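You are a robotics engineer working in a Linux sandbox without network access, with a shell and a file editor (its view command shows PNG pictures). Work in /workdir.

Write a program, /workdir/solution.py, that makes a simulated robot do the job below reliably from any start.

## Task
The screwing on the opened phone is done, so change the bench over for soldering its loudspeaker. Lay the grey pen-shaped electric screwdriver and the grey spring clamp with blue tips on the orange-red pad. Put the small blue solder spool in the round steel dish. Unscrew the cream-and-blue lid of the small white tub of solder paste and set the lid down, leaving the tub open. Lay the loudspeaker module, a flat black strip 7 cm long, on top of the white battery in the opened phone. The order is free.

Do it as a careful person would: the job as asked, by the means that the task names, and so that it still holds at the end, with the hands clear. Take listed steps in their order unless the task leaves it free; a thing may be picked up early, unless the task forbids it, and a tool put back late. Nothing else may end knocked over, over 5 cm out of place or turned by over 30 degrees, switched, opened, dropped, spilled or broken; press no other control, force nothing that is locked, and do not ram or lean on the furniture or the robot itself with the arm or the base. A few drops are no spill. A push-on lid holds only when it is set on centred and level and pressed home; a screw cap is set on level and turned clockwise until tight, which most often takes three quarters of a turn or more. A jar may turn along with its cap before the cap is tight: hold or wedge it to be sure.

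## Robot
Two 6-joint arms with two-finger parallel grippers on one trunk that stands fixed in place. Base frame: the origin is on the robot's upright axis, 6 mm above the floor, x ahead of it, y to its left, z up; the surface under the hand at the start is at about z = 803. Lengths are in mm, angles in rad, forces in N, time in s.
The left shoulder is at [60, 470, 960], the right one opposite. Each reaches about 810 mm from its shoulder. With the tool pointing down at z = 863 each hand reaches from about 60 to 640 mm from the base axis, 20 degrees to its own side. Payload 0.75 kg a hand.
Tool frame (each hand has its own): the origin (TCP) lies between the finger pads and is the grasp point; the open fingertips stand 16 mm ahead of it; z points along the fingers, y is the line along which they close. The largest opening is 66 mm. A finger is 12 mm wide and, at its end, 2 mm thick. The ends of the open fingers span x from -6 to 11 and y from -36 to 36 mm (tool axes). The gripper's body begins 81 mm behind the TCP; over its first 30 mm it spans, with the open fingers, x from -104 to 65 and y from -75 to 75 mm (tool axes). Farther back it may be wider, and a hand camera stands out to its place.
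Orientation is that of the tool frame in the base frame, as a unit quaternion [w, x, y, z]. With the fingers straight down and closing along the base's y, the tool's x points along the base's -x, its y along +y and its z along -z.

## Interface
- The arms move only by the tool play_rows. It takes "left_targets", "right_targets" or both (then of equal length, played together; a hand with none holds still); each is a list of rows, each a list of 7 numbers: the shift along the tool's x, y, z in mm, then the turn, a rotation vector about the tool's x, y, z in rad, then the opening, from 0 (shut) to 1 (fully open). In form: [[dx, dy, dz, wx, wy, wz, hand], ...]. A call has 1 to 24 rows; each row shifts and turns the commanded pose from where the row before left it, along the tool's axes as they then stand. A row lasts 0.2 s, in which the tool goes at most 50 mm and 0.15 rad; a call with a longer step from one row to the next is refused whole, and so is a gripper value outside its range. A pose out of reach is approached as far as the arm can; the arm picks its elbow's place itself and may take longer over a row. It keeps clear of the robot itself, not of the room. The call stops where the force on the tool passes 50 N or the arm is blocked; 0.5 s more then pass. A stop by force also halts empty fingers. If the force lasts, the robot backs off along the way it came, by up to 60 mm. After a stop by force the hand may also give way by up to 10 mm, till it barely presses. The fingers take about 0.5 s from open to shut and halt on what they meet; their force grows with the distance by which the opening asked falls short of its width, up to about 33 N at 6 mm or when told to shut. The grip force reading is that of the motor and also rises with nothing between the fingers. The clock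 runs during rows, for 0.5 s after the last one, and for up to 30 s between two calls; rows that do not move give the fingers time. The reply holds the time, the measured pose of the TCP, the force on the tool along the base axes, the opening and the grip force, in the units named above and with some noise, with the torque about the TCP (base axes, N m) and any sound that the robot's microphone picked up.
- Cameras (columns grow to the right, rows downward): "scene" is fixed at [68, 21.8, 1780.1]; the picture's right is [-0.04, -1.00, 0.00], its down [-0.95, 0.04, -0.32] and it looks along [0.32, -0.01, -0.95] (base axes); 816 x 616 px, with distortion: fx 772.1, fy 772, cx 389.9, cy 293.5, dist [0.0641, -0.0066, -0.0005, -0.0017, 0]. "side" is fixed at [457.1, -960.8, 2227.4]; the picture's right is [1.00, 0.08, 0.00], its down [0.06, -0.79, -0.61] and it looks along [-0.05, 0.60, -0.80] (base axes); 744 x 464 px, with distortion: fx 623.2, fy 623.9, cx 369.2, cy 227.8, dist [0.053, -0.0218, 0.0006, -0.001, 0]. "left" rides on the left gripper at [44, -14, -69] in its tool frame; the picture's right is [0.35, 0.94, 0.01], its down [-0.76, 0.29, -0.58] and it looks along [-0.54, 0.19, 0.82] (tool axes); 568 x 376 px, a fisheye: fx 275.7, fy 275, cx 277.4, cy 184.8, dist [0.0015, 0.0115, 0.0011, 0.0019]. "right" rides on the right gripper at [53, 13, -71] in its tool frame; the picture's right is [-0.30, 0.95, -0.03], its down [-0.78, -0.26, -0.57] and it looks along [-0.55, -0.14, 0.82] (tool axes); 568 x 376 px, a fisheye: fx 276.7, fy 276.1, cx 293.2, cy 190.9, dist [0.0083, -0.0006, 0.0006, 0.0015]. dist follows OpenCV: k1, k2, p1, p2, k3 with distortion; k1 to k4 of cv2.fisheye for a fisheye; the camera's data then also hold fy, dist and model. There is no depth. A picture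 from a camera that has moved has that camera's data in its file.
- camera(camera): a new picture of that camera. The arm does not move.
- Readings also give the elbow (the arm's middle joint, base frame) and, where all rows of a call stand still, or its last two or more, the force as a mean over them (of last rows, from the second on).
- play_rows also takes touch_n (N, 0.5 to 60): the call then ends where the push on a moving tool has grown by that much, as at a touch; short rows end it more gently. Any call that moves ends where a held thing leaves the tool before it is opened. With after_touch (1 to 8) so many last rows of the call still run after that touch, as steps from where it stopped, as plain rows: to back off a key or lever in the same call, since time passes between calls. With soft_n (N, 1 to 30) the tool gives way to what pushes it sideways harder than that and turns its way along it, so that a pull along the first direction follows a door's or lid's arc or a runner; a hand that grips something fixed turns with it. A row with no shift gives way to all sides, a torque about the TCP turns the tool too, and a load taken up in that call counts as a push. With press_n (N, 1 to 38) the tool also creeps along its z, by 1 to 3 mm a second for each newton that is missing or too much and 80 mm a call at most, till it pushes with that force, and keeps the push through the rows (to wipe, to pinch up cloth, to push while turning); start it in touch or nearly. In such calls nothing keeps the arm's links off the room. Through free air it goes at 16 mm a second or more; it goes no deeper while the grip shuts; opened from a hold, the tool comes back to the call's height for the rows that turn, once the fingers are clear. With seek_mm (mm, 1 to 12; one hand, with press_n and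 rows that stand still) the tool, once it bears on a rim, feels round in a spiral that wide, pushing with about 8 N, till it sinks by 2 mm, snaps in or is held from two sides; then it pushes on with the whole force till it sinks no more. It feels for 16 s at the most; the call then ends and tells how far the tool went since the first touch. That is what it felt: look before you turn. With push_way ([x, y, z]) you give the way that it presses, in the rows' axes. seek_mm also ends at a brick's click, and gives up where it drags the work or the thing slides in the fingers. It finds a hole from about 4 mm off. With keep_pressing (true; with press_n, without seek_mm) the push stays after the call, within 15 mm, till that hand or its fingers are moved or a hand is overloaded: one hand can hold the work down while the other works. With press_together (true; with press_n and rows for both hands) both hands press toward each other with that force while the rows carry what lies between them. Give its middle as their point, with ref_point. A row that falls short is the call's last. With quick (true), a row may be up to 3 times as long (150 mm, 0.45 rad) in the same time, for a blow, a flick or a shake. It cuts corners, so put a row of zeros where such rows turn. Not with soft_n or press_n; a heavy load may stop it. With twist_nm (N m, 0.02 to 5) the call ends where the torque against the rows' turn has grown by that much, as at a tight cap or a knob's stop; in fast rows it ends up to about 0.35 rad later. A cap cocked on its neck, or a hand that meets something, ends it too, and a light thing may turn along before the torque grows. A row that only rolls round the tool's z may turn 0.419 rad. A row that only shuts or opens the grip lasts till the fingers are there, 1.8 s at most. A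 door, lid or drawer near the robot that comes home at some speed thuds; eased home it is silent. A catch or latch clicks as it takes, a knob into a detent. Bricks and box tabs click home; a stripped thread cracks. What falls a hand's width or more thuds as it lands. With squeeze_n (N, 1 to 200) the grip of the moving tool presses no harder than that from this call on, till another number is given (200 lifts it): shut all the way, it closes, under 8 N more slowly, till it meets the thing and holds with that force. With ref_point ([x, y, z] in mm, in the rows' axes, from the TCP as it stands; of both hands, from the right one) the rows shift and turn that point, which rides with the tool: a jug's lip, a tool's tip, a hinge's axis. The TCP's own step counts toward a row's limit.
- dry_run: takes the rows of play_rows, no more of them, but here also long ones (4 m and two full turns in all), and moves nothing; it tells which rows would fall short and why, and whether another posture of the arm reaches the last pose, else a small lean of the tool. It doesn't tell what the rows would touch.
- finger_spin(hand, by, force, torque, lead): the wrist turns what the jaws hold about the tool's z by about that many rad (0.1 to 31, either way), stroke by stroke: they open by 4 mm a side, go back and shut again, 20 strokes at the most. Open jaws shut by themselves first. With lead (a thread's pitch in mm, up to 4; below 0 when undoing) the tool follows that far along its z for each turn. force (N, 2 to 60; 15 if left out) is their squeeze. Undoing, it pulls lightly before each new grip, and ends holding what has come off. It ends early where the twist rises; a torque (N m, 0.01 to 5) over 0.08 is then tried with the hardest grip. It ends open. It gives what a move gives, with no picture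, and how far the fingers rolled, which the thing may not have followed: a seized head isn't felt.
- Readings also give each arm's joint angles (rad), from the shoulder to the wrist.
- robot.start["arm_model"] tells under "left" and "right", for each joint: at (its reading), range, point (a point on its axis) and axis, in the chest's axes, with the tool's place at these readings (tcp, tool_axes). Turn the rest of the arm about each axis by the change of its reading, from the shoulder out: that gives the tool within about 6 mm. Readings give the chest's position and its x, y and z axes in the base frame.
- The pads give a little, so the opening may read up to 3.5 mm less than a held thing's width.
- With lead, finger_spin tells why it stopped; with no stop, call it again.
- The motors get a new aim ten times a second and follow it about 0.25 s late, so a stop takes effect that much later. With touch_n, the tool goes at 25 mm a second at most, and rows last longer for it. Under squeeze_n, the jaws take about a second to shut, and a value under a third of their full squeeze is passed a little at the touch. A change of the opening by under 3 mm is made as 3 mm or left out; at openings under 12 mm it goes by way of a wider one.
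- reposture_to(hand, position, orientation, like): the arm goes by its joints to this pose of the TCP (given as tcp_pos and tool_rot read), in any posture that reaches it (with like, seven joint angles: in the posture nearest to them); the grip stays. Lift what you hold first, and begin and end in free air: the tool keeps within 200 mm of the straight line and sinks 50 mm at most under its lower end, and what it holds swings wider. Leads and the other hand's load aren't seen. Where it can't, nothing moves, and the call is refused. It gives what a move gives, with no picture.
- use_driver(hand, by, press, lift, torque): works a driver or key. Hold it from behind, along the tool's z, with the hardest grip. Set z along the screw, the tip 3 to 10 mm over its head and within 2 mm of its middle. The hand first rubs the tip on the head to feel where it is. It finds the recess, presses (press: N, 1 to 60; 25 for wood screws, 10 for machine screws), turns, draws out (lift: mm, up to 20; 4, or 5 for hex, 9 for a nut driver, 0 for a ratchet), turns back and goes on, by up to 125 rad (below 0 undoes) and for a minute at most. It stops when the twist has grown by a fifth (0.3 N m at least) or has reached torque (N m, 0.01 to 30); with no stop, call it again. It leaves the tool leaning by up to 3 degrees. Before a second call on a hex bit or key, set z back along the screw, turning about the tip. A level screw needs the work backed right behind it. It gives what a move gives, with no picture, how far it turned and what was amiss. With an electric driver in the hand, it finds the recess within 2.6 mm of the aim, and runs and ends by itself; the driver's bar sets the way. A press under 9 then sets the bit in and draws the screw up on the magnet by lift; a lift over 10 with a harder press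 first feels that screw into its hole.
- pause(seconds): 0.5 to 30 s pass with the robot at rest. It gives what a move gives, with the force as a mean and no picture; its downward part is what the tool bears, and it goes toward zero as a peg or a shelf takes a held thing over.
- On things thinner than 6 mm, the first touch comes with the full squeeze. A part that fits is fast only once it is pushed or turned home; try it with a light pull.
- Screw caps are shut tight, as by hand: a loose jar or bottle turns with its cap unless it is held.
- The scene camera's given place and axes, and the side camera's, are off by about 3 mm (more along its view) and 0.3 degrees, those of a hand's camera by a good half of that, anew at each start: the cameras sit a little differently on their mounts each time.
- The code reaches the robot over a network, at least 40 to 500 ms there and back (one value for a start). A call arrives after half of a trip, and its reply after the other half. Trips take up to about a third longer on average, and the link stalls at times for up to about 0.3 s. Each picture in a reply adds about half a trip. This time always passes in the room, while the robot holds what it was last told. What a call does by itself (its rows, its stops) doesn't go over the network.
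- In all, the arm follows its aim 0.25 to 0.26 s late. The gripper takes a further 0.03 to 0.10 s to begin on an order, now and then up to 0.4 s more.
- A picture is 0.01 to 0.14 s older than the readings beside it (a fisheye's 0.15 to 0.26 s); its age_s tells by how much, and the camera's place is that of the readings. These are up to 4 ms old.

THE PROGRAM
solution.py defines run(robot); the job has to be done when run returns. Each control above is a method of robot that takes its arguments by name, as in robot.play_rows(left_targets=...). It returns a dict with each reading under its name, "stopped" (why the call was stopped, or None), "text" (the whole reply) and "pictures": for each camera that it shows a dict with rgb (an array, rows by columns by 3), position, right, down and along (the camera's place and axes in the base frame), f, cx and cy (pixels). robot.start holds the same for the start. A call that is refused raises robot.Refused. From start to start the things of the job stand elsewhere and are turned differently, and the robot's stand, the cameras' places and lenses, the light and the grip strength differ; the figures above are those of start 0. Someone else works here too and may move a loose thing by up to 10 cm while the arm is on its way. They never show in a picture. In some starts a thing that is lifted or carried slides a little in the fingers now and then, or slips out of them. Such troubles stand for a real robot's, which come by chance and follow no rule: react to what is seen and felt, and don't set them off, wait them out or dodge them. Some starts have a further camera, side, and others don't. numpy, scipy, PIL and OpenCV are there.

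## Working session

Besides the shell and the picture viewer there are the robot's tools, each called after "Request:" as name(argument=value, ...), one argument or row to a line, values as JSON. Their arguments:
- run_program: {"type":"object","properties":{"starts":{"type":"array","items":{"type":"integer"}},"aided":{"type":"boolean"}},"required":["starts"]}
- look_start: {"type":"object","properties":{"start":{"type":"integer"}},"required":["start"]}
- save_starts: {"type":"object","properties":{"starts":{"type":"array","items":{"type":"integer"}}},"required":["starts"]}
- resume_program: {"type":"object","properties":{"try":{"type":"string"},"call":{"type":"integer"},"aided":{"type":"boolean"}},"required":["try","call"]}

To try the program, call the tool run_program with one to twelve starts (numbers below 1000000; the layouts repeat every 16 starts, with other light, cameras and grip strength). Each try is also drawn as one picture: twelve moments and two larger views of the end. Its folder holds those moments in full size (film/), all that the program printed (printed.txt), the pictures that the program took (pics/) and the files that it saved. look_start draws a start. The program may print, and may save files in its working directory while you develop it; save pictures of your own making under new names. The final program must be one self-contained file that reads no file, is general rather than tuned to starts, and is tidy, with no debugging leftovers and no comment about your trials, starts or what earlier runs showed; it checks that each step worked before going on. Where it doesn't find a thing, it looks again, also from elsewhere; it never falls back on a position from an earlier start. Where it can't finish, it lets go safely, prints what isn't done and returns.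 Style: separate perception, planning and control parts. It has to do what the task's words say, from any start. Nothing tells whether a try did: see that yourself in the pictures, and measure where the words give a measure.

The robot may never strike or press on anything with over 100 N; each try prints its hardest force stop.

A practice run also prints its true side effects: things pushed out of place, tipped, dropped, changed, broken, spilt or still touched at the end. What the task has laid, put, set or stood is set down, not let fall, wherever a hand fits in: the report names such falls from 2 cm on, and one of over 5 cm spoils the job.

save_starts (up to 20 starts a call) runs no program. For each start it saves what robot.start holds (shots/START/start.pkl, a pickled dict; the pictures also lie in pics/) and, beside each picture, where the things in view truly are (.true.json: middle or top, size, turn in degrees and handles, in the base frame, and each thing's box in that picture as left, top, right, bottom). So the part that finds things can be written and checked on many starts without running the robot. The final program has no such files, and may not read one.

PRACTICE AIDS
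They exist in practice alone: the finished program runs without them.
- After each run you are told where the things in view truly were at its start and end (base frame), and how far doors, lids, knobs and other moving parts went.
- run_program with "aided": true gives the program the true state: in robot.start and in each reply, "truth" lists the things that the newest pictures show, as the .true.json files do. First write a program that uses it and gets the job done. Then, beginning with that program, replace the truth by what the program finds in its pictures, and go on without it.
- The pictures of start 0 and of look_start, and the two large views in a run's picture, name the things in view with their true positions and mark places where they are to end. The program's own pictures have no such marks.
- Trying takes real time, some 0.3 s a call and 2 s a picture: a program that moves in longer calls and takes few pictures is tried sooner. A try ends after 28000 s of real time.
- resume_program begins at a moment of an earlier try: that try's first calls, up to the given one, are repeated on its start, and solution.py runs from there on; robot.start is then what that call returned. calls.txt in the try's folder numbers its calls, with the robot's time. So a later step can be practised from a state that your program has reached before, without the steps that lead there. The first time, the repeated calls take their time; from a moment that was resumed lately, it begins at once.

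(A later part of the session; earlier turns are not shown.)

```bash
cd /workdir && cat src/h_station.py src/i_job.py
```

```text
# =============================================================================
# Control: both arms at the bench, looking, taking and setting down
# =============================================================================

OTHER = {"left": "right", "right": "left"}
FARTHEST_STRAY = 130.0  # of a thing that has slipped or been moved
LOOSE_THINGS = (PHONE, DISH, SPOOL, TUB, DRIVER, CLAMP, SPEAKER)


class Station:
    """The two arms and what they know of the bench."""

    def __init__(self, robot):
        self.link, calibration = Link(robot), Calibration()
        self.arms = {hand: Arm(self.link, hand, calibration) for hand in HANDS}
        first_views = [arm.view_of(robot.start["pictures"][hand]) for hand, arm in self.arms.items()]
        for hand, arm in self.arms.items():
            arm.go([rest_pose(hand)], 35)
        self.carried = {}  # by hand, the transfer that it is in the middle of
        self.placed = set()  # the kinds that were last set down by hand
        self.bench = Bench(calibration, self.scene_view(), first_views)

    # Getting about

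    def space(self, hand, floor=CLUTTER_HEIGHT, without=()):
        return Space(self.arms[hand].body, obstacles(self.bench, without, floor), self.arms[OTHER[hand]].balls)

    def travel(self, hand, goal, floor=CLUTTER_HEIGHT, without=(), within=8.0):
        arm = self.arms[hand]
        stride = 25 if floor == CLUTTER_HEIGHT else 8
        arm.move(find_route(self.space(hand, floor, without), arm.pose, goal), stride, within)

    def withdraw(self, hand):
        """Draw an empty hand up from among the things, and open it wide."""
        arm = self.arms[hand]
        rise = hover_rise(self.bench, arm.pose)
        if rise > MARGIN:
            arm.move(way_out(self.space(hand, None, self.bench.things), arm.pose, rise), 10, 5)
        if arm.width < FULL_OPENING - 1:
            arm.open_to(FULL_OPENING)

    def rest(self, hand):
        if norm(place_of(self.arms[hand].pose) - place_of(rest_pose(hand))) > 40:
            self.withdraw(hand)
            self.travel(hand, rest_pose(hand), within=30)

    # Looking

    def scene_view(self):
        view = View.of("scene", self.link.picture("scene"))
        for arm in self.arms.values():
            view.hide_balls(*arm.balls)
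        return view

    def look_from_above(self):
        for hand in HANDS:
            if self.arms[hand].load is None:
                self.rest(hand)
        return self.bench.add(self.scene_view())

    def view_from(self, hand):
        arm = self.arms[hand]
        self.link.pause(0.5)
        view = arm.view_of(self.link.picture(hand))
        if arm.load is not None:
            view.hide(apply(np.linalg.inv(self.bench.calibration.mounts[hand]), arm.load[:, :3]))
        return view

    def look(self, hand):
        return self.bench.add(self.view_from(hand))

    def views_from(self, hand, poses):
        """Views from near each of those poses that the hand can get to."""
        self.withdraw(hand)
        for pose in poses:
            pose = nearest_free(self.space(hand), pose, room=2 * MARGIN)
            if pose is not None:
                try:
                    self.travel(hand, pose, within=10)
                except NoWay:
                    continue
                yield self.look(hand)

    def survey(self):
        """Look at the bench from all sides, which also calibrates the arms, and note where things are."""
        for hand in HANDS:
            self.rest(OTHER[hand])
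            if len(list(self.views_from(hand, survey_poses(self.bench, hand)))) < 2:
                raise Trouble(f"the {hand} hand has no room to look at the bench")
        self.look_from_above()
        for kind in LOOSE_THINGS:
            self.bench.locate(kind, self.bench.views, least=0.4)

    def search(self, kind):
        """Look for a thing that is not where it was expected: from above, then with each free hand."""
        bench, last = self.bench, self.bench.last_places.get(kind)
        area = BENCH_AREA if last is None else around(last, FARTHEST_STRAY)
        bench.things.pop(kind, None)
        views = [self.look_from_above()]
        guess = bench.locate(kind, views, area, 0.35)
        if guess and guess.score > SURE:
            return guess
        places = [place for place in (last, guess and guess.place) if place is not None]
        for hand in sorted(HANDS, key=lambda each: sum(norm(shoulder_of(each) - place) for place in places)):
            if self.arms[hand].load is None:
                poses = [pose for group in zip(*(viewing_poses(bench, place) for place in places)) for pose in group]
                for view in self.views_from(hand, poses + survey_poses(bench, hand)):
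                    views.append(view)
                    if bench.locate(kind, [view], area, SURE):
                        return bench.things[kind]
                self.rest(hand)
        bench.things.pop(kind, None)
        if not bench.locate(kind, views, least=0.4):
            raise Trouble(f"the {kind.name} was not found")
        return bench.things[kind]

    def recognise(self, kind, view):
        """A thing as a new view shows it, where it was or within reach of there; or None."""
        place = self.bench.things[kind].place
        return (self.bench.locate(kind, [view], around(place, 14), 0.4)
                or self.bench.locate(kind, [view], around(place, FARTHEST_STRAY)))

    # Taking and setting down

    def approach(self, kind, goals_for, hands=HANDS):
        """Bring a hand over a thing, and plan its transfer by what the hand sees from there."""
        bench = self.bench
        for _ in range(4):
            thing = bench.things.get(kind) or self.search(kind)
            plan = plan_transfer(bench, [self.arms[hand].body for hand in hands], thing, *goals_for(bench, thing))
            self.rest(OTHER[plan.hand])
            self.withdraw(plan.hand)
            self.travel(plan.hand, plan.hover)
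            seen = self.recognise(kind, self.look(plan.hand))
            if not seen:
                self.search(kind)
            elif is_unmoved(thing, seen):
                return plan_transfer(bench, [self.arms[plan.hand].body], seen, *goals_for(bench, seen), plan.grasp)
        raise Trouble(f"the {kind.name} is not where it seemed to be")

    def take(self, plan):
        """Grip a thing and lift it. Gives the plan as it fits the grip that was got."""
        arm, thing, grip = self.arms[plan.hand], plan.thing, GRIPS[plan.thing.kind]
        arm.open_to(plan.width + grip.spare)
        self.travel(plan.hand, plan.lifted, None, [thing.kind], 2)
        self.placed.discard(thing.kind)
        arm.move([plan.grasp], 6, grip.within)
        arm.grip(plan.width, grip.force, thing.kind.name)
        plan = self.note_hold(plan.as_gripped(arm.pose))
        arm.move([plan.lifted], 6, 4)
        self.check_hold(plan)
        return plan

    def note_hold(self, plan):
        self.carried[plan.hand] = plan
        self.arms[plan.hand].load = load_balls(plan.thing, plan.grasp)
        return plan

    def check_hold(self, plan):
        if not self.arms[plan.hand].holds(plan.width):
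            raise Trouble(f"the {plan.thing.kind.name} slipped out of the fingers")

    def carry(self, plan, goal):
        """Bring what a hand holds to a pose, no higher than is needed."""
        floor = plan.thing.scale * GRIPS[plan.thing.kind].lift - MARGIN - 3
        self.travel(plan.hand, goal, floor, [plan.thing.kind], 2.5)
        self.check_hold(plan)

    def set_down(self, plan):
        """Lower a thing from over its goal, let go and draw back."""
        arm = self.arms[plan.hand]
        arm.go([shift(-2 * UP) @ plan.release], 5)
        self.check_hold(plan)
        self.let_go(plan.hand)
        self.placed.add(plan.thing.kind)
        self.withdraw(plan.hand)

    def let_go(self, hand):
        plan = self.carried.pop(hand)
        self.bench.note(plan.thing_at(self.arms[hand].pose))
        self.arms[hand].let_go(GRIPS[plan.thing.kind].spare)

    def check_support(self, plan):
        """Make sure from over the goal that what the thing is to rest on is still there."""
        expected = self.bench.things[GRIPS[plan.thing.kind].support]
        view = self.look(plan.hand)
        seen = self.recognise(expected.kind, view)
        if not (is_unmoved(expected, seen) if seen else seen_share(view, expected) < 0.7):
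            self.free(plan.hand)
            self.search(expected.kind)
            raise Trouble(f"the {expected.kind.name} is not where it was")

    def transfer(self, kind, goals_for):
        """Bring a thing to one of its goals, and see where it has come to lie."""
        support = GRIPS[kind].support
        if support and support not in self.bench.things:
            self.search(support)
        plan = self.take(self.approach(kind, goals_for))
        self.carry(plan, plan.over)
        if support:
            self.check_support(plan)
        self.set_down(plan)
        if not self.recognise(kind, self.look(plan.hand)):
            self.search(kind)

    def free(self, hand):
        """Put back what a hand still holds, or else lower it where it is, and draw the hand up."""
        arm, plan = self.arms[hand], self.carried.get(hand)
        if plan and arm.holds(plan.width):
            with suppress(Trouble):
                self.carry(plan, plan.lifted)
                self.set_down(replace(plan, release=plan.grasp))
        if plan and arm.holds(plan.width):
            place = plan.thing_at(arm.pose).place
            with suppress(Trouble):
                arm.go([shift((self.bench.ground(plan.thing.kind, place) - place[Z]) * UP) @ arm.pose], 4)
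        if hand in self.carried:
            self.let_go(hand)
        elif arm.order == 0:
            arm.let_go(8)
        self.withdraw(hand)

    def review(self):
        """With both hands clear, see whether things still lie where they were left."""
        view = self.look_from_above()
        for kind, thing in list(self.bench.things.items()):
            if kind not in (PAD, MICROSCOPE) and seen_share(view, thing) > 0.9:
                if self.bench.locate(kind, [view], around(thing.place, 14), 0.25):
                    self.bench.note(thing)
                else:
                    with suppress(Trouble):
                        self.search(kind)
# =============================================================================
# The job
# =============================================================================

THREAD_LEAD = 0.4  # mm for each rad
LID_CLEAR = 14.0  # so far along the tub's axis a lid or the fingers are clear of its rim
PULL = 8.0  # so far the hand tries to lift the lid after a stroke
MOST_TURNS = 4
ROUNDS, ATTEMPTS = 2, 3


class TubOpener:
    """Opens the tub in the air, because on the bench there is no room for a second hand to hold it."""

    def __init__(self, station):
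        self.station, (self.left, self.right) = station, station.arms.values()
        self.plan = station.approach(TUB, tub_goals, ["left"])
        bodies = [self.left.body, self.right.body]
        self.handover = plan_handover(station.bench, bodies, self.plan.thing)
        self.lid_plan = plan_lid(station.bench, bodies, self.plan, self.handover)
        self.body_width = self.plan.thing.scale * GRIPS[OPEN_TUB].width
        self.holder_pose = self.standby = None  # the right hand's, as it shut and before it came down

    @property
    def held(self):
        """The handover as it stands now that the right hand has the tub."""
        return self.handover.moved(self.holder_pose, self.right.pose)

    def run(self):
        station = self.station
        self.plan = station.take(self.plan)
        station.carry(self.plan, self.handover.lid_pose())
        self.handover = self.handover.moved(self.handover.lid_pose(), self.left.pose)
        try:
            self.hand_over()
            self.unscrew()
            self.set_lid_down()
        finally:
            self.hand_back()
        station.carry(self.plan, self.plan.over)
        station.set_down(self.plan)
        if not station.recognise(OPEN_TUB, station.look("left")):
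            station.search(OPEN_TUB)

    def hand_over(self):
        """Take the tub's body in the right hand."""
        station = self.station
        self.standby = nearest_free(station.space("right"), self.handover.body_pose(70), 90)
        if self.standby is None:
            raise NoWay("the right hand has no way to the tub")
        self.right.open_to(self.body_width + 17)
        station.travel("right", self.standby)
        station.travel("right", self.handover.body_pose(35), 2, [TUB], 2)
        station.check_hold(self.plan)
        self.handover = self.handover.moved(self.handover.lid_pose(), self.left.pose)
        view = station.view_from("right")
        station.bench.calibration.enter(view)
        seen = shift(tub_offset(view, self.handover.frame, self.handover.scale))
        self.right.move([seen @ self.handover.body_pose(back) for back in (22, 0)], 5, 1.5)
        self.right.grip(self.body_width, 200, "tub")
        self.handover = self.handover.moved(self.handover.lid_pose(), self.left.pose)
        self.holder_pose = self.right.pose

    def unscrew(self):
        """Turn the lid stroke by stroke, and try it with a light pull after each, until it comes off."""
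        first, last = self.handover.stroke
        yaws, yaw = np.linspace(first, last, int((last - first) / 0.1) + 2), HOLDING_YAW
        for turned in np.arange(0, MOST_TURNS * 2 * np.pi, last - first):
            rises = THREAD_LEAD * (min(turned, np.pi) + yaws - first)
            self.left.let_go(8)
            self.left.move([self.held.lid_pose(each, rises[0] + PULL) for each in (yaw, first)], 3, 2)
            self.left.move([self.held.lid_pose(first, rises[0])], 3, 2)
            self.left.grip(self.plan.width, 200, "lid")
            turning = self.held.moved(self.held.lid_pose(first, rises[0]), shift(self.left.trim) @ self.left.pose)
            self.left.follow(joints_for("left", turning.lid_pose(yaws, rises)[1:]))
            seated, yaw = self.lid_height(), last
            self.left.go([turning.lid_pose(last, rises[-1] + PULL)], 2)
            if not (self.right.holds(self.body_width) and self.left.holds(self.plan.width)):
                raise Trouble("the tub slipped while its lid was turned")
            if self.lid_height() > seated + 0.4 * PULL:
                return
        raise Trouble("the lid does not come off")

    def lid_height(self):
        return (np.linalg.inv(self.held.frame) @ self.left.pose)[Z, 3]

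    def set_lid_down(self):
        station, tub = self.station, self.plan.thing
        deeper = shift(tub.scale * (GRIPS[TUB].height - GRIPS[OPEN_TUB].height) * UP)
        self.plan = replace(self.plan.as_gripped(self.plan.grasp @ deeper), thing=replace(tub, kind=OPEN_TUB))
        del station.bench.things[TUB]
        station.note_hold(self.lid_plan)
        self.left.move([self.held.lid_pose(self.handover.stroke[1], LID_CLEAR)], 3, 3)
        station.carry(self.lid_plan, self.lid_plan.over)
        station.set_down(self.lid_plan)
        station.recognise(LID, station.look("left"))

    def hand_back(self):
        """Take the tub in the left hand again, open or not, and draw the right hand away."""
        station, kind = self.station, self.plan.thing.kind
        if kind is OPEN_TUB:
            station.free("left")
        if self.holder_pose is not None and self.right.holds(self.body_width) and not self.left.holds(self.plan.width):
            self.left.open_to(self.plan.width + 12)
            if kind is TUB:
                self.left.go([self.left.pose @ shift(-PULL * UP)], 3)
            station.travel("left", self.held.lid_pose(rise=LID_CLEAR), 2, [TUB], 2)
            self.left.move([self.held.lid_pose(rise=self.handover.scale * (GRIPS[kind].height - GRIPS[TUB].height))], 4, 2)
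            self.left.grip(self.plan.width, GRIPS[kind].force, kind.name)
        station.note_hold(self.plan)
        if self.standby is not None:
            self.right.open_to(self.body_width + 17)
            if norm(place_of(self.right.pose) - place_of(self.handover.body_pose())) < 25:
                self.right.move([self.right.pose @ shift(-35 * UP)], 6, 4)
            station.travel("right", self.standby, 2, [TUB])
            station.travel("right", rest_pose("right"), within=30)


def open_tub(station):
    """Unscrew the lid if it is still on; else stand tub and lid down properly if one of them has slipped."""
    if not {LID, OPEN_TUB} & {*station.bench.things, *station.placed}:
        TubOpener(station).run()
    for kind, goals_for in ((OPEN_TUB, tub_goals), (LID, lid_goals)):
        if kind not in station.placed:
            station.transfer(kind, goals_for)


@dataclass
class Step:
    words: str
    do: callable
    is_done: callable


def laying(words, kind, goals_for, is_there):
    def is_done(station):
        things = station.bench.things
        return (kind in station.placed and kind in things and (GRIPS[kind].support or PAD) in things
                and is_there(station.bench, things[kind]))
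    return Step(words, lambda station: station.transfer(kind, goals_for), is_done)


STEPS = (laying("put the solder spool in the dish", SPOOL, dish_goals, is_in_dish),
         laying("lay the screwdriver on the pad", DRIVER, pad_goals, is_on_pad),
         laying("lay the clamp on the pad", CLAMP, pad_goals, is_on_pad),
         Step("open the tub and set its lid down", open_tub, lambda station: {LID, OPEN_TUB} <= station.placed),
         laying("lay the loudspeaker on the battery", SPEAKER, battery_goals, is_on_battery))


def work_through(station, step):
    for _ in range(ATTEMPTS):
        if step.is_done(station):
            return
        try:
            step.do(station)
        except Trouble as trouble:
            print(f"Trying to {step.words}: {trouble}.")
            for hand in HANDS:
                station.free(hand)


def run(robot):
    station = None
    try:
        station = Station(robot)
        station.survey()
        for _ in range(ROUNDS):
            for step in STEPS:
                work_through(station, step)
            station.review()
            if all(step.is_done(station) for step in STEPS):
                break
    except Trouble as trouble:
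        print(f"Cannot go on: {trouble}.")
        for hand in HANDS if station else ():
            with suppress(Trouble):
                station.free(hand)
    undone = [step.words for step in STEPS if not (station and step.is_done(station))]
    print(f"Not done: {'; '.join(undone)}." if undone else "The bench is changed over.")
```

```bash
cd /workdir && cat src/f_plans.py src/g_control.py
```

```text
# =============================================================================
# Planning: where to look from, how to grip, where to put things down
# =============================================================================

LEAST_LIFT = 18.0
LOOSE_FIT = 6.0  # by so much less room is asked of things on the bench than of the fixtures
CLUTTER_HEIGHT = 36.0  # an empty hand travels above this
# Fingertip places in the pad's frame, with yaw and pitch in degrees, from which each hand surveys the bench.
SURVEY = {"left": ((-240, 250, 150, -25, 0), (-200, 300, 100, -85, 0), (-215, 215, 75, 60, 0),
                   (-215, 170, 60, -60, 25), (-205, 200, 60, -135, 0)),
          "right": ((-235, -110, 150, 20, 0), (-200, -170, 90, -55, 0), (-70, -100, 100, 140, 0),
                    (-215, 40, 70, 100, 30), (-130, -90, 80, 40, 10))}


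@dataclass
class Grip:
    """How a kind of thing is held, in its model's measures."""
    spots: tuple  # along its x, the best first
    height: float  # of the fingertips over its foot
    width: float
    spare: float  # by so much wider the fingers come down
    lift: float  # it is carried with its foot so high over the bench
    force: float = 200.0
    yaws: range = (0, 180)
    pitches: tuple = (0, 12, -12, 22, -22, 32)
    support: Kind = None  # on which it is set down
    skews: tuple = (0,)  # by which the closing fingers may turn it
    within: float = 2.5  # the fingertips come so near to their aim, unless they stand on something


ANY_YAW = range(0, 360, 10)
GRIPS = {DRIVER: Grip((28, 22, 34), 3.5, 18.6, 7, 36, within=7),
         CLAMP: Grip((3,), 2.0, 18, 14, 34, 22),
         SPEAKER: Grip((0, -8, 8, -16, 16, -22, -27), -3, 17, 9, 26, 12, (-3, 177), range(-24, 41, 4),
                       PHONE, (0, 12, -12), 6),
         SPOOL: Grip((0,), 16, 33.4, 12, 32, 20, ANY_YAW, support=DISH),
         TUB: Grip((0,), 15.5, 38.4, 10, 20, 200, ANY_YAW, (0,)),
         OPEN_TUB: Grip((0,), 10, 35, 10, 20, 20, ANY_YAW, (0,)),
         LID: Grip((0,), 1.5, 38.4, 10, 20, 20, ANY_YAW, (0,))}


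@dataclass
class Transfer:
    """The poses by which one hand takes a thing and sets it down."""
    hand: str
    thing: Thing
    hover: np.ndarray
    grasp: np.ndarray
    lifted: np.ndarray
    over: np.ndarray
    release: np.ndarray
    cost: float

    @property
    def width(self):
        return self.thing.scale * GRIPS[self.thing.kind].width

    def as_gripped(self, pose):
        """The same transfer for a hand that has shut at a slightly different pose."""
        error = np.linalg.inv(self.grasp) @ pose
        return replace(self, grasp=pose, lifted=self.lifted @ error, over=self.over @ error, release=self.release @ error)

    def thing_at(self, pose):
        """The held thing when the hand is at a pose."""
        held = pose @ np.linalg.inv(self.grasp) @ self.thing.pose
        return replace(self.thing, place=place_of(held), yaw=yaw_of(held))


def obstacles(bench, without=(), floor=None):
    """The fixtures, the known things and, if its height over the bench is given, a floor."""
    microscope = bench.things[MICROSCOPE]
    blocks = [TRUNK] + [Block.between(microscope.pose, bench.scale * (LENS_AHEAD + low), bench.scale * (LENS_AHEAD + high),
                                      bench.scale * radius) for low, high, radius in MICROSCOPE_PARTS]
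    blocks += [Block.between(thing.pose, thing.scale * kind.low - 50 * UP, thing.scale * kind.high, -LOOSE_FIT,
                             kind.is_round)
               for kind, thing in bench.things.items() if kind not in (PAD, MICROSCOPE, *without)]
    if floor is not None:
        blocks.append(Block.between(np.eye(4), (0, -1000, 0), (1000, 1000, bench.height + floor)))
    return blocks


def tightness(*gaps):
    """A cost that grows as the room to each obstacle runs out, and is infinite where there is too little."""
    least = np.min(gaps, 0)
    return np.where(least < 0, np.inf, 0.25 * np.maximum(18 - least, 0)**2 + 3 * np.maximum(7 - least, 0)**2).sum(-1)


def load_balls(thing, grasp):
    """A held thing as balls in tool axes."""
    kind = thing.kind
    points = np.vstack([kind.edges[::8] * [1, 1, 0] + height * UP for height in (2, kind.high[Z] - 2)])
    return np.c_[apply(np.linalg.inv(grasp), thing.at(points)), np.full(len(points), 2.0)]


def nearest_free(space, pose, reach=60.0, spread=(1, 1, 1), room=MARGIN + 3):
    """The pose nearest to this one, turned alike, at which the arm has room; or None."""
    shifts = np.random.default_rng(0).normal(0, spread, (400, 3)) * np.linspace(0, reach / 1.5, 400)[:, None]
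    poses = shift(shifts[np.argsort(norm(shifts))]) @ pose
    free = space.clearance_at(poses) >= room
    return poses[free.argmax()] if free.any() else None


def survey_poses(bench, hand):
    pad = bench.things[PAD]
    return [pad.pose @ hand_pose([x * pad.scale, y * pad.scale, z], *np.radians(angles)) for x, y, z, *angles in SURVEY[hand]]


def viewing_poses(bench, place, height=110.0):
    """Poses from which a hand's camera has a place in the middle of its picture."""
    return [shift([*place[:2], bench.height]) @ spin(Z, yaw) @ hand_pose([-0.45 * height, 0, height], 0)
            for yaw in np.radians([0, 70, -70, 140, -140])]


def rest_pose(hand):
    return hand_pose([300, 480 * SIDE[hand], 1000], 0)


def grasp_poses(thing):
    """The ways to grip a thing, and a cost for each."""
    grip, poses, costs = GRIPS[thing.kind], [], []
    for spot, yaw, skew, pitch in itertools.product(grip.spots, *map(np.radians, (grip.yaws, grip.skews, grip.pitches))):
        height = thing.scale * grip.height + 0.8 * FINGER_HALF_WIDTH * abs(np.sin(pitch))
        poses.append(thing.pose @ hand_pose([thing.scale * spot, 0, height], yaw + skew, pitch))
        costs.append(0.8 * abs(spot - grip.spots[0]) + 70 * pitch**2 + 80 * abs(skew))
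    return np.array(poses), np.array(costs)


def backed_off(poses, rise):
    """Poses drawn back along their fingers until they are higher by so much."""
    return poses @ shift(np.multiply.outer(rise / poses[..., Z, Z], UP))


def posture_cost(hand, poses):
    """A cost that keeps the elbow bent and the wrist near the middle of its roll."""
    joints = joints_for(hand, poses)
    return 0.8 * joints[..., 5]**2 + 25 * np.maximum(0.9 - joints[..., 2], 0)


def plan_release(bench, body, thing, grasp, goals, goal_costs, other=None):
    """The cheapest of some goals for a gripped thing: the hand's poses over it and at it, and the cost."""
    grip = GRIPS[thing.kind]
    space = Space(replace(body, opening=thing.scale * grip.width + grip.spare, load=None),
                  obstacles(bench, [thing.kind, grip.support]), other)
    releases = goals @ np.linalg.inv(thing.pose) @ grasp
    costs = goal_costs + posture_cost(body.hand, releases)
    chosen = np.argsort(costs + 1e6 * ~within_range(joints_for(body.hand, releases)))[:400]
    releases = releases[chosen]
    overs = shift(np.maximum(bench.height + thing.scale * grip.lift - goals[chosen, Z, 3], 15)[:, None] * UP) @ releases
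    costs = costs[chosen] + tightness(*map(space.gaps_at, (releases, overs, backed_off(releases, 30))))
    return overs[costs.argmin()], releases[costs.argmin()], costs.min()


def plan_transfer(bench, bodies, thing, goals, goal_costs, near=None):
    """The cheapest way to bring a thing to one of some poses. A grasp that is turned like near is preferred."""
    grip, plans = GRIPS[thing.kind], []
    grasps, grasp_costs = grasp_poses(thing)
    if near is not None:
        grasp_costs += 25 * np.minimum(norm(step_between(near, grasps)[:, 3:]), 1)
    high = backed_off(grasps, max(bench.height + thing.scale * grip.lift - thing.place[Z], LEAST_LIFT))
    low = backed_off(grasps, thing.scale * LEAST_LIFT)
    for body in bodies:
        space = Space(replace(body, opening=thing.scale * grip.width + grip.spare, load=None),
                      obstacles(bench, [thing.kind]))
        looking = replace(space, body=replace(space.body, opening=FULL_OPENING))
        at_grasp = space.gaps_at(grasps)
        high_costs, low_costs = tightness(at_grasp, space.gaps_at(high)), tightness(at_grasp, space.gaps_at(low)) + 10
        costs = grasp_costs + posture_cost(body.hand, grasps) + np.minimum(high_costs, low_costs)
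        for index in np.argsort(costs)[:25]:
            if costs[index] >= min([np.inf] + [plan.cost for plan in plans]):
                break
            grasp, lifted = grasps[index], (high if high_costs[index] < low_costs[index] else low)[index]
            over, release, cost = plan_release(bench, body, thing, grasp, goals, goal_costs)
            hover = nearest_free(looking, backed_off(grasp, hover_rise(bench, grasp)), 70, (1, 1, 0))
            if hover is not None and np.isfinite(cost):
                plans.append(Transfer(body.hand, thing, hover, grasp, lifted, over, release, costs[index] + cost))
    if not plans:
        raise Trouble(f"no hand has room to move the {thing.kind.name}")
    return min(plans, key=lambda plan: plan.cost)


def hover_rise(bench, pose):
    return bench.height + CLUTTER_HEIGHT + MARGIN - tips_of(pose)[Z]


def way_out(space, pose, rise):
    """Poses that raise a hand by so much: back along its fingers while there is room, then aside."""
    steps = backed_off(pose, np.linspace(0, rise, 13))
    gaps = space.clearance_at(steps)
    tight = np.flatnonzero(gaps < min(gaps[0] - 1, MARGIN))
    if not len(tight):
        return [steps[-1]]
    corner, clear = steps[max(tight[0] - 1, 3)], nearest_free(space, steps[-1], 90, (1, 1, 0))
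    if clear is None:
        raise NoWay(f"no room to raise the {space.body.hand} hand")
    return [corner, *find_route(space, corner, clear)]


def turned_about(places, yaws):
    """Poses at each of some places with each of some headings."""
    return (shift(places)[:, None] @ spin(Z, yaws)).reshape(-1, 4, 4)


def bare_goals(thing, room, area, level, wanted, yaws):
    """Poses in which a thing lies on bare ground, with a cost for having less room round it than wanted."""
    places = level_grid(*area, level, 6.0).reshape(-1, 3)
    goals = turned_about(places[room(places) > 8], np.radians(yaws))
    outline = np.vstack([thing.kind.edges[::5], OVERHANGS.get(thing.kind, np.zeros((0, 3)))]) * thing.scale
    gaps = np.min([room(place_of(goals @ shift(point)).reshape(-1, len(yaws), 3)).ravel() for point in outline], 0)
    if not np.any(gaps > 0):
        raise Trouble(f"there is no bare place for the {thing.kind.name}")
    return goals[gaps > 0], 30 * np.maximum(1 - gaps[gaps > 0] / wanted, 0)**2


OVERHANGS = {DRIVER: np.array([(-80.0, 0, 0), (-88, 0, 0), (-96, 0, 0)])}  # its bit


def pad_goals(bench, thing):
    pad = bench.things[PAD]
    area, level = around(pad.place, 170), bench.ground(thing.kind, pad.place)
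    goals, costs = bare_goals(thing, bench.room("orange", level, area, thing), area, level, 16, ANY_YAW)
    return goals, costs + 0.06 * norm(place_of(goals) - pad.place)


def dish_goals(bench, thing):
    goals = turned_about(bench.things[DISH].at([[0, 0, 2]]), np.radians(ANY_YAW))
    return goals, 2 * (1 - np.cos(yaw_of(goals) - thing.yaw))


def battery_goals(bench, thing):
    phone, slants = bench.things[PHONE], np.radians(np.arange(-40, 41, 5))
    return turned_about(phone.at([[0, 0, 10]]), phone.yaw + np.r_[slants, slants + np.pi]), 40 * np.tile(slants**2, 2)


def tub_goals(bench, tub):
    """Places near where a tub stood, better those that leave room to take the loudspeaker."""
    places = tub.place + [(x, y, 0) for x, y in itertools.product((0, -8, 8, -16), (0, 8, 16, 24))]
    room = bench.room("wood", bench.height, around(tub.place, 70), tub)(places)
    speaker = bench.things.get(SPEAKER)
    crowding = np.maximum(55 - norm(places - speaker.place), 0) if speaker else 0
    costs = 0.2 * norm(places - tub.place) + crowding + 5 * np.maximum(tub.scale * tub.kind.radius - room, 0)
    return turned_about(places, [tub.yaw]), costs


def lid_goals(bench, lid, keep_off=()):
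    """Bare places on the bench, near the lid but away from some places and to their left."""
    area = around(lid.place, 170)
    room = bench.room("wood", bench.height, area, lid)
    goals, costs = bare_goals(lid, room, area, bench.height, 18, ANY_YAW[::3])
    for place in keep_off:
        offsets = (place_of(goals) - place)[:, :2]
        costs += 8 * np.maximum(58 - norm(offsets), 0) + 20 * (offsets[:, Y] < 0)
    return goals, costs + 0.1 * norm(place_of(goals) - lid.place)


def is_unmoved(before, now):
    turn = 0 if now.kind.is_round else now.kind.radius * np.sin((now.yaw - before.yaw) / 2)
    return max(norm((now.place - before.place)[:2]), abs(turn)) < 7


def is_on_pad(bench, thing):
    return all(bench.things[PAD].covers(point, 1) for point in thing.at(thing.kind.edges[::5]))


def is_in_dish(bench, thing):
    return norm(bench.things[DISH].own(thing.place)[:2]) < 20


def is_on_battery(bench, thing):
    return bool(np.all(np.abs(bench.things[PHONE].own(thing.at(thing.kind.edges))[:, :2]) < (44, 37)))


HOLDING_YAW = -np.pi / 2  # at which the left hand's fingers stand between those of the right


@dataclass
class Handover:
    """How the tub is held aslant in the air: its body by the right hand, its lid by the left."""
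    frame: np.ndarray  # at the tub's foot, z along its axis, x the way the right fingers point
    scale: float
    stroke: tuple = None  # the yaws in that frame between which the left hand has room to turn

    def lid_pose(self, yaw=HOLDING_YAW, rise=0.0):
        return self.frame @ spin(Z, yaw) @ hand_pose(np.multiply.outer(self.scale * GRIPS[TUB].height + rise, UP), 0)

    def body_pose(self, back=0.0):
        return self.frame @ hand_pose([5 - back, 0, 0.5], 0, np.pi / 2)

    def moved(self, before, after):
        """The same, once a hand that holds the tub has gone from one pose to another."""
        return replace(self, frame=after @ np.linalg.inv(before) @ self.frame)


def plan_handover(bench, bodies, tub):
    """A pose of the tub at which both arms have room, and the left hand most room to turn."""
    blocks = obstacles(bench, [TUB], floor=2)
    left, right = (Space(replace(body, opening=52, load=None), blocks) for body in bodies)
    pad, yaws = bench.things[PAD], HOLDING_YAW + np.radians(np.arange(-150, 151, 15))
    options = np.array(list(itertools.product((-205, -190, -175), range(130, 300, 15), np.radians(range(50, 140, 10)),
                                              np.radians((26, 32, 38)))))
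    places = pad.at(options[:, :3] * [1, 1, 0]) + 33 * UP
    frames = shift(places) @ spin(Z, pad.yaw + options[:, 2]) @ spin(Y, options[:, 3])
    trial = Handover(frames, tub.scale)
    costs = (tightness(*(right.gaps_at(trial.body_pose(back)) for back in (-6, 20, 45)))
             + posture_cost("right", trial.body_pose()) + 0.06 * norm(places - tub.place) + 12 * options[:, 3]
             + 40 * np.maximum(0.6 - joints_for("right", trial.body_pose())[:, 4], 0))
    plans = []
    for index in np.argsort(costs)[:min(90, np.isfinite(costs).sum())]:
        trial = Handover(frames[index], tub.scale)
        centres, radii = right.body.balls(joints_for("right", trial.body_pose()))
        apart = norm(centres - places[index]) > 65
        left.other = centres[apart], radii[apart]
        gaps = np.minimum(*(left.gaps_at(trial.lid_pose(yaws, rise)) for rise in (0, 18)))
        for steps in range(3, 11):
            for first in range(10 - steps, 11):
                cost = costs[index] + tightness(*gaps[first:first + steps + 1]) + 90 / steps
                plans.append((float(cost), replace(trial, stroke=(yaws[first], yaws[first + steps]))))
    cost, plan = min(plans, key=lambda each: each[0], default=(np.inf, None))
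    if not np.isfinite(cost):
        raise Trouble("the hands have no room to open the tub")
    return plan


def plan_lid(bench, bodies, tub_plan, handover):
    """Where and how the left hand sets the lid down while the right holds the tub."""
    lid = replace(tub_plan.thing, kind=LID)
    grasp = grasp_poses(lid)[0][0]
    goals = lid_goals(bench, lid, [tub_plan.thing_at(tub_plan.release).place, place_of(handover.frame)])
    holder = bodies[1].balls(joints_for("right", handover.body_pose()))
    over, release, cost = plan_release(bench, bodies[0], lid, grasp, *goals, holder)
    plan = Transfer("left", lid, over, grasp, over, over, release, cost)
    return replace(plan, thing=plan.thing_at(release), grasp=release)
# =============================================================================
# Control: one soft arm and its gripper
# =============================================================================

ROWS_PER_CALL = 24
SETTLING_ROWS = 3
PAD_GIVE = 2.0  # by so much a held thing reads narrower than it is
CLOSING_STEP = 3.2  # for each row, as the fingers near a thing
FIRST_LEAD = np.array([0, -14, -4, 0, 4, 0]) / 1000  # of the command over the joints, before an arm has moved


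def lead_for(hand, joints, sense):
    """By how much the command has to be ahead of joints that move in a sense, for the arm's weight and friction."""
    reach, elbow = overhangs(hand, joints)
    upper, fore = (reach + 0.4 * elbow) / 500, (reach - elbow) / 300
    weight = [0, 6.8 - 22.2 * upper, 0.5 - 2.2 * fore, 0, -1.4, 0]
    return (weight + sense * [1.6, 11 + 8.8 * upper, 3.1 + 4.6 * fore, 0, 3.3, 1.9]) / 1000


class Link:
    """The robot, and its latest readings."""

    def __init__(self, robot):
        self.robot, self.readings = robot, robot.start

    def play(self, **arguments):
        try:
            self.readings = self.robot.play_rows(**arguments)
        except self.robot.Refused as refusal:
            raise Trouble(f"a move was refused: {refusal}") from refusal
        return self.readings

    def pause(self, seconds):
        self.readings = self.robot.pause(seconds=seconds)

    def picture(self, camera):
        return self.robot.camera(camera=camera)["pictures"][camera]


class Arm:
    """Moves a hand to true poses, making up for its joints' offsets, droop and friction."""

    def __init__(self, link, hand, calibration):
        self.link, self.hand, self.calibration = link, hand, calibration
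        self.aim = self.read_joints()  # where the command should have brought the joints
        self.command = tool_pose(hand, self.aim + FIRST_LEAD)
        self.sense = np.zeros(6)  # in which each joint last moved
        self.trim = np.zeros(3)  # a shift of the aim that makes up for the latest misses
        self.order = min(self.width / FULL_OPENING, 1)
        self.load = None  # what it holds, as balls
        lens = link.readings["pictures"][hand]["position"]
        self.camera = apply(np.linalg.inv(self.pose), lens) - 9 * UP

    def read(self, name):
        return np.asarray(self.link.readings[f"{self.hand}_{name}"], float)

    def read_joints(self):
        pose = tool_pose(self.hand, np.delete(self.read("joint angles"), 2))
        pose[:3, 3] = self.read("tcp_pos")
        return joints_for(self.hand, pose)

    @property
    def joints(self):
        return self.calibration.true_joints(self.hand, self.read_joints())

    @property
    def pose(self):
        return tool_pose(self.hand, self.joints)

    @property
    def width(self):
        return float(self.read("gripper_width"))

    @property
    def body(self):
        return Body(self.hand, self.camera, self.width, self.load)

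    @property
    def balls(self):
        return self.body.balls(self.joints)

    def view_of(self, picture):
        return View.of(self.hand, picture, self.read_joints(), self.width)

    def play(self, rows, **options):
        """Play rows and let the arm settle. Raises Trouble if they were cut short."""
        rows = [[*map(float, row)] for row in [*rows, *[[0] * 6 + [self.order]] * SETTLING_ROWS]]
        for end in range(len(rows), 0, -ROWS_PER_CALL)[::-1]:
            reply = self.link.play(**{f"{self.hand}_targets": rows[max(end - ROWS_PER_CALL, 0):end]}, **options)
            short = [line for line in reply["text"].splitlines() if "out of reach" in line]
            if reply["stopped"] or short:
                self.aim, self.sense = self.read_joints(), np.zeros(6)
                self.command = tool_pose(self.hand, self.aim)
                raise Trouble(f"the {self.hand} arm stopped: {reply['stopped'] or short[0]}")

    def follow(self, way):
        """Run through true joint angles, leading each joint by as much as it will trail."""
        poses = [self.command]
        for aim in self.calibration.read_joints(self.hand, way):
            moving = np.abs(aim - self.aim) > 0.0015
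            self.sense = np.where(moving, np.sign(aim - self.aim), self.sense)
            self.aim = np.where(moving, aim, self.aim)
            poses.append(tool_pose(self.hand, self.aim + lead_for(self.hand, self.aim, self.sense)))
        self.command = poses[-1]
        self.play([[*step, self.order] for step in step_between(np.array(poses[:-1]), np.array(poses[1:]))])

    def go(self, route, stride):
        """Go along straight lines through poses, pressing softly on what is in the way."""
        poses = [tool_pose(self.hand, self.calibration.true_joints(self.hand, self.aim)), *shift(self.trim) @ route]
        self.follow(np.vstack([straight_way(self.hand, a, b, stride, 0.085)[1:] for a, b in zip(poses, poses[1:])]))

    def move(self, route, stride, within):
        """Go through poses in free air, and close in on the last."""
        self.trim *= 0.6
        for count in range(5):
            self.go(route[-1:] if count else route, stride)
            miss = tips_of(route[-1]) - tips_of(self.pose)
            if count and norm(miss) > within + 7:
                self.trim = np.zeros(3)
                self.go([self.pose], stride)
                raise Trouble(f"something holds the {self.hand} hand back")
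            self.trim = np.clip(self.trim + 0.8 * miss, -5, 5)
            if norm(miss) < within:
                break

    def open_to(self, width, **options):
        self.order = min(width / FULL_OPENING, 1)
        self.play([], **options)

    def holds(self, width):
        """Whether the fingers are shut on something about so wide."""
        return self.order == 0 and 0.35 * width < self.width < width + 7

    def grip(self, width, force, name):
        """Shut on a thing, slowly at first, so that a finger that rests on something beside it can slide down."""
        orders = np.arange(width, self.width, CLOSING_STEP)[::-1] / FULL_OPENING
        self.order = width / FULL_OPENING
        self.play([[0] * 6 + [order] for order in orders])
        self.open_to(0, squeeze_n=force)
        if not self.holds(width):
            raise Trouble(f"the {self.hand} hand missed the {name}")

    def let_go(self, spare):
        self.load = None
        self.open_to(self.width + PAD_GIVE + spare)
```

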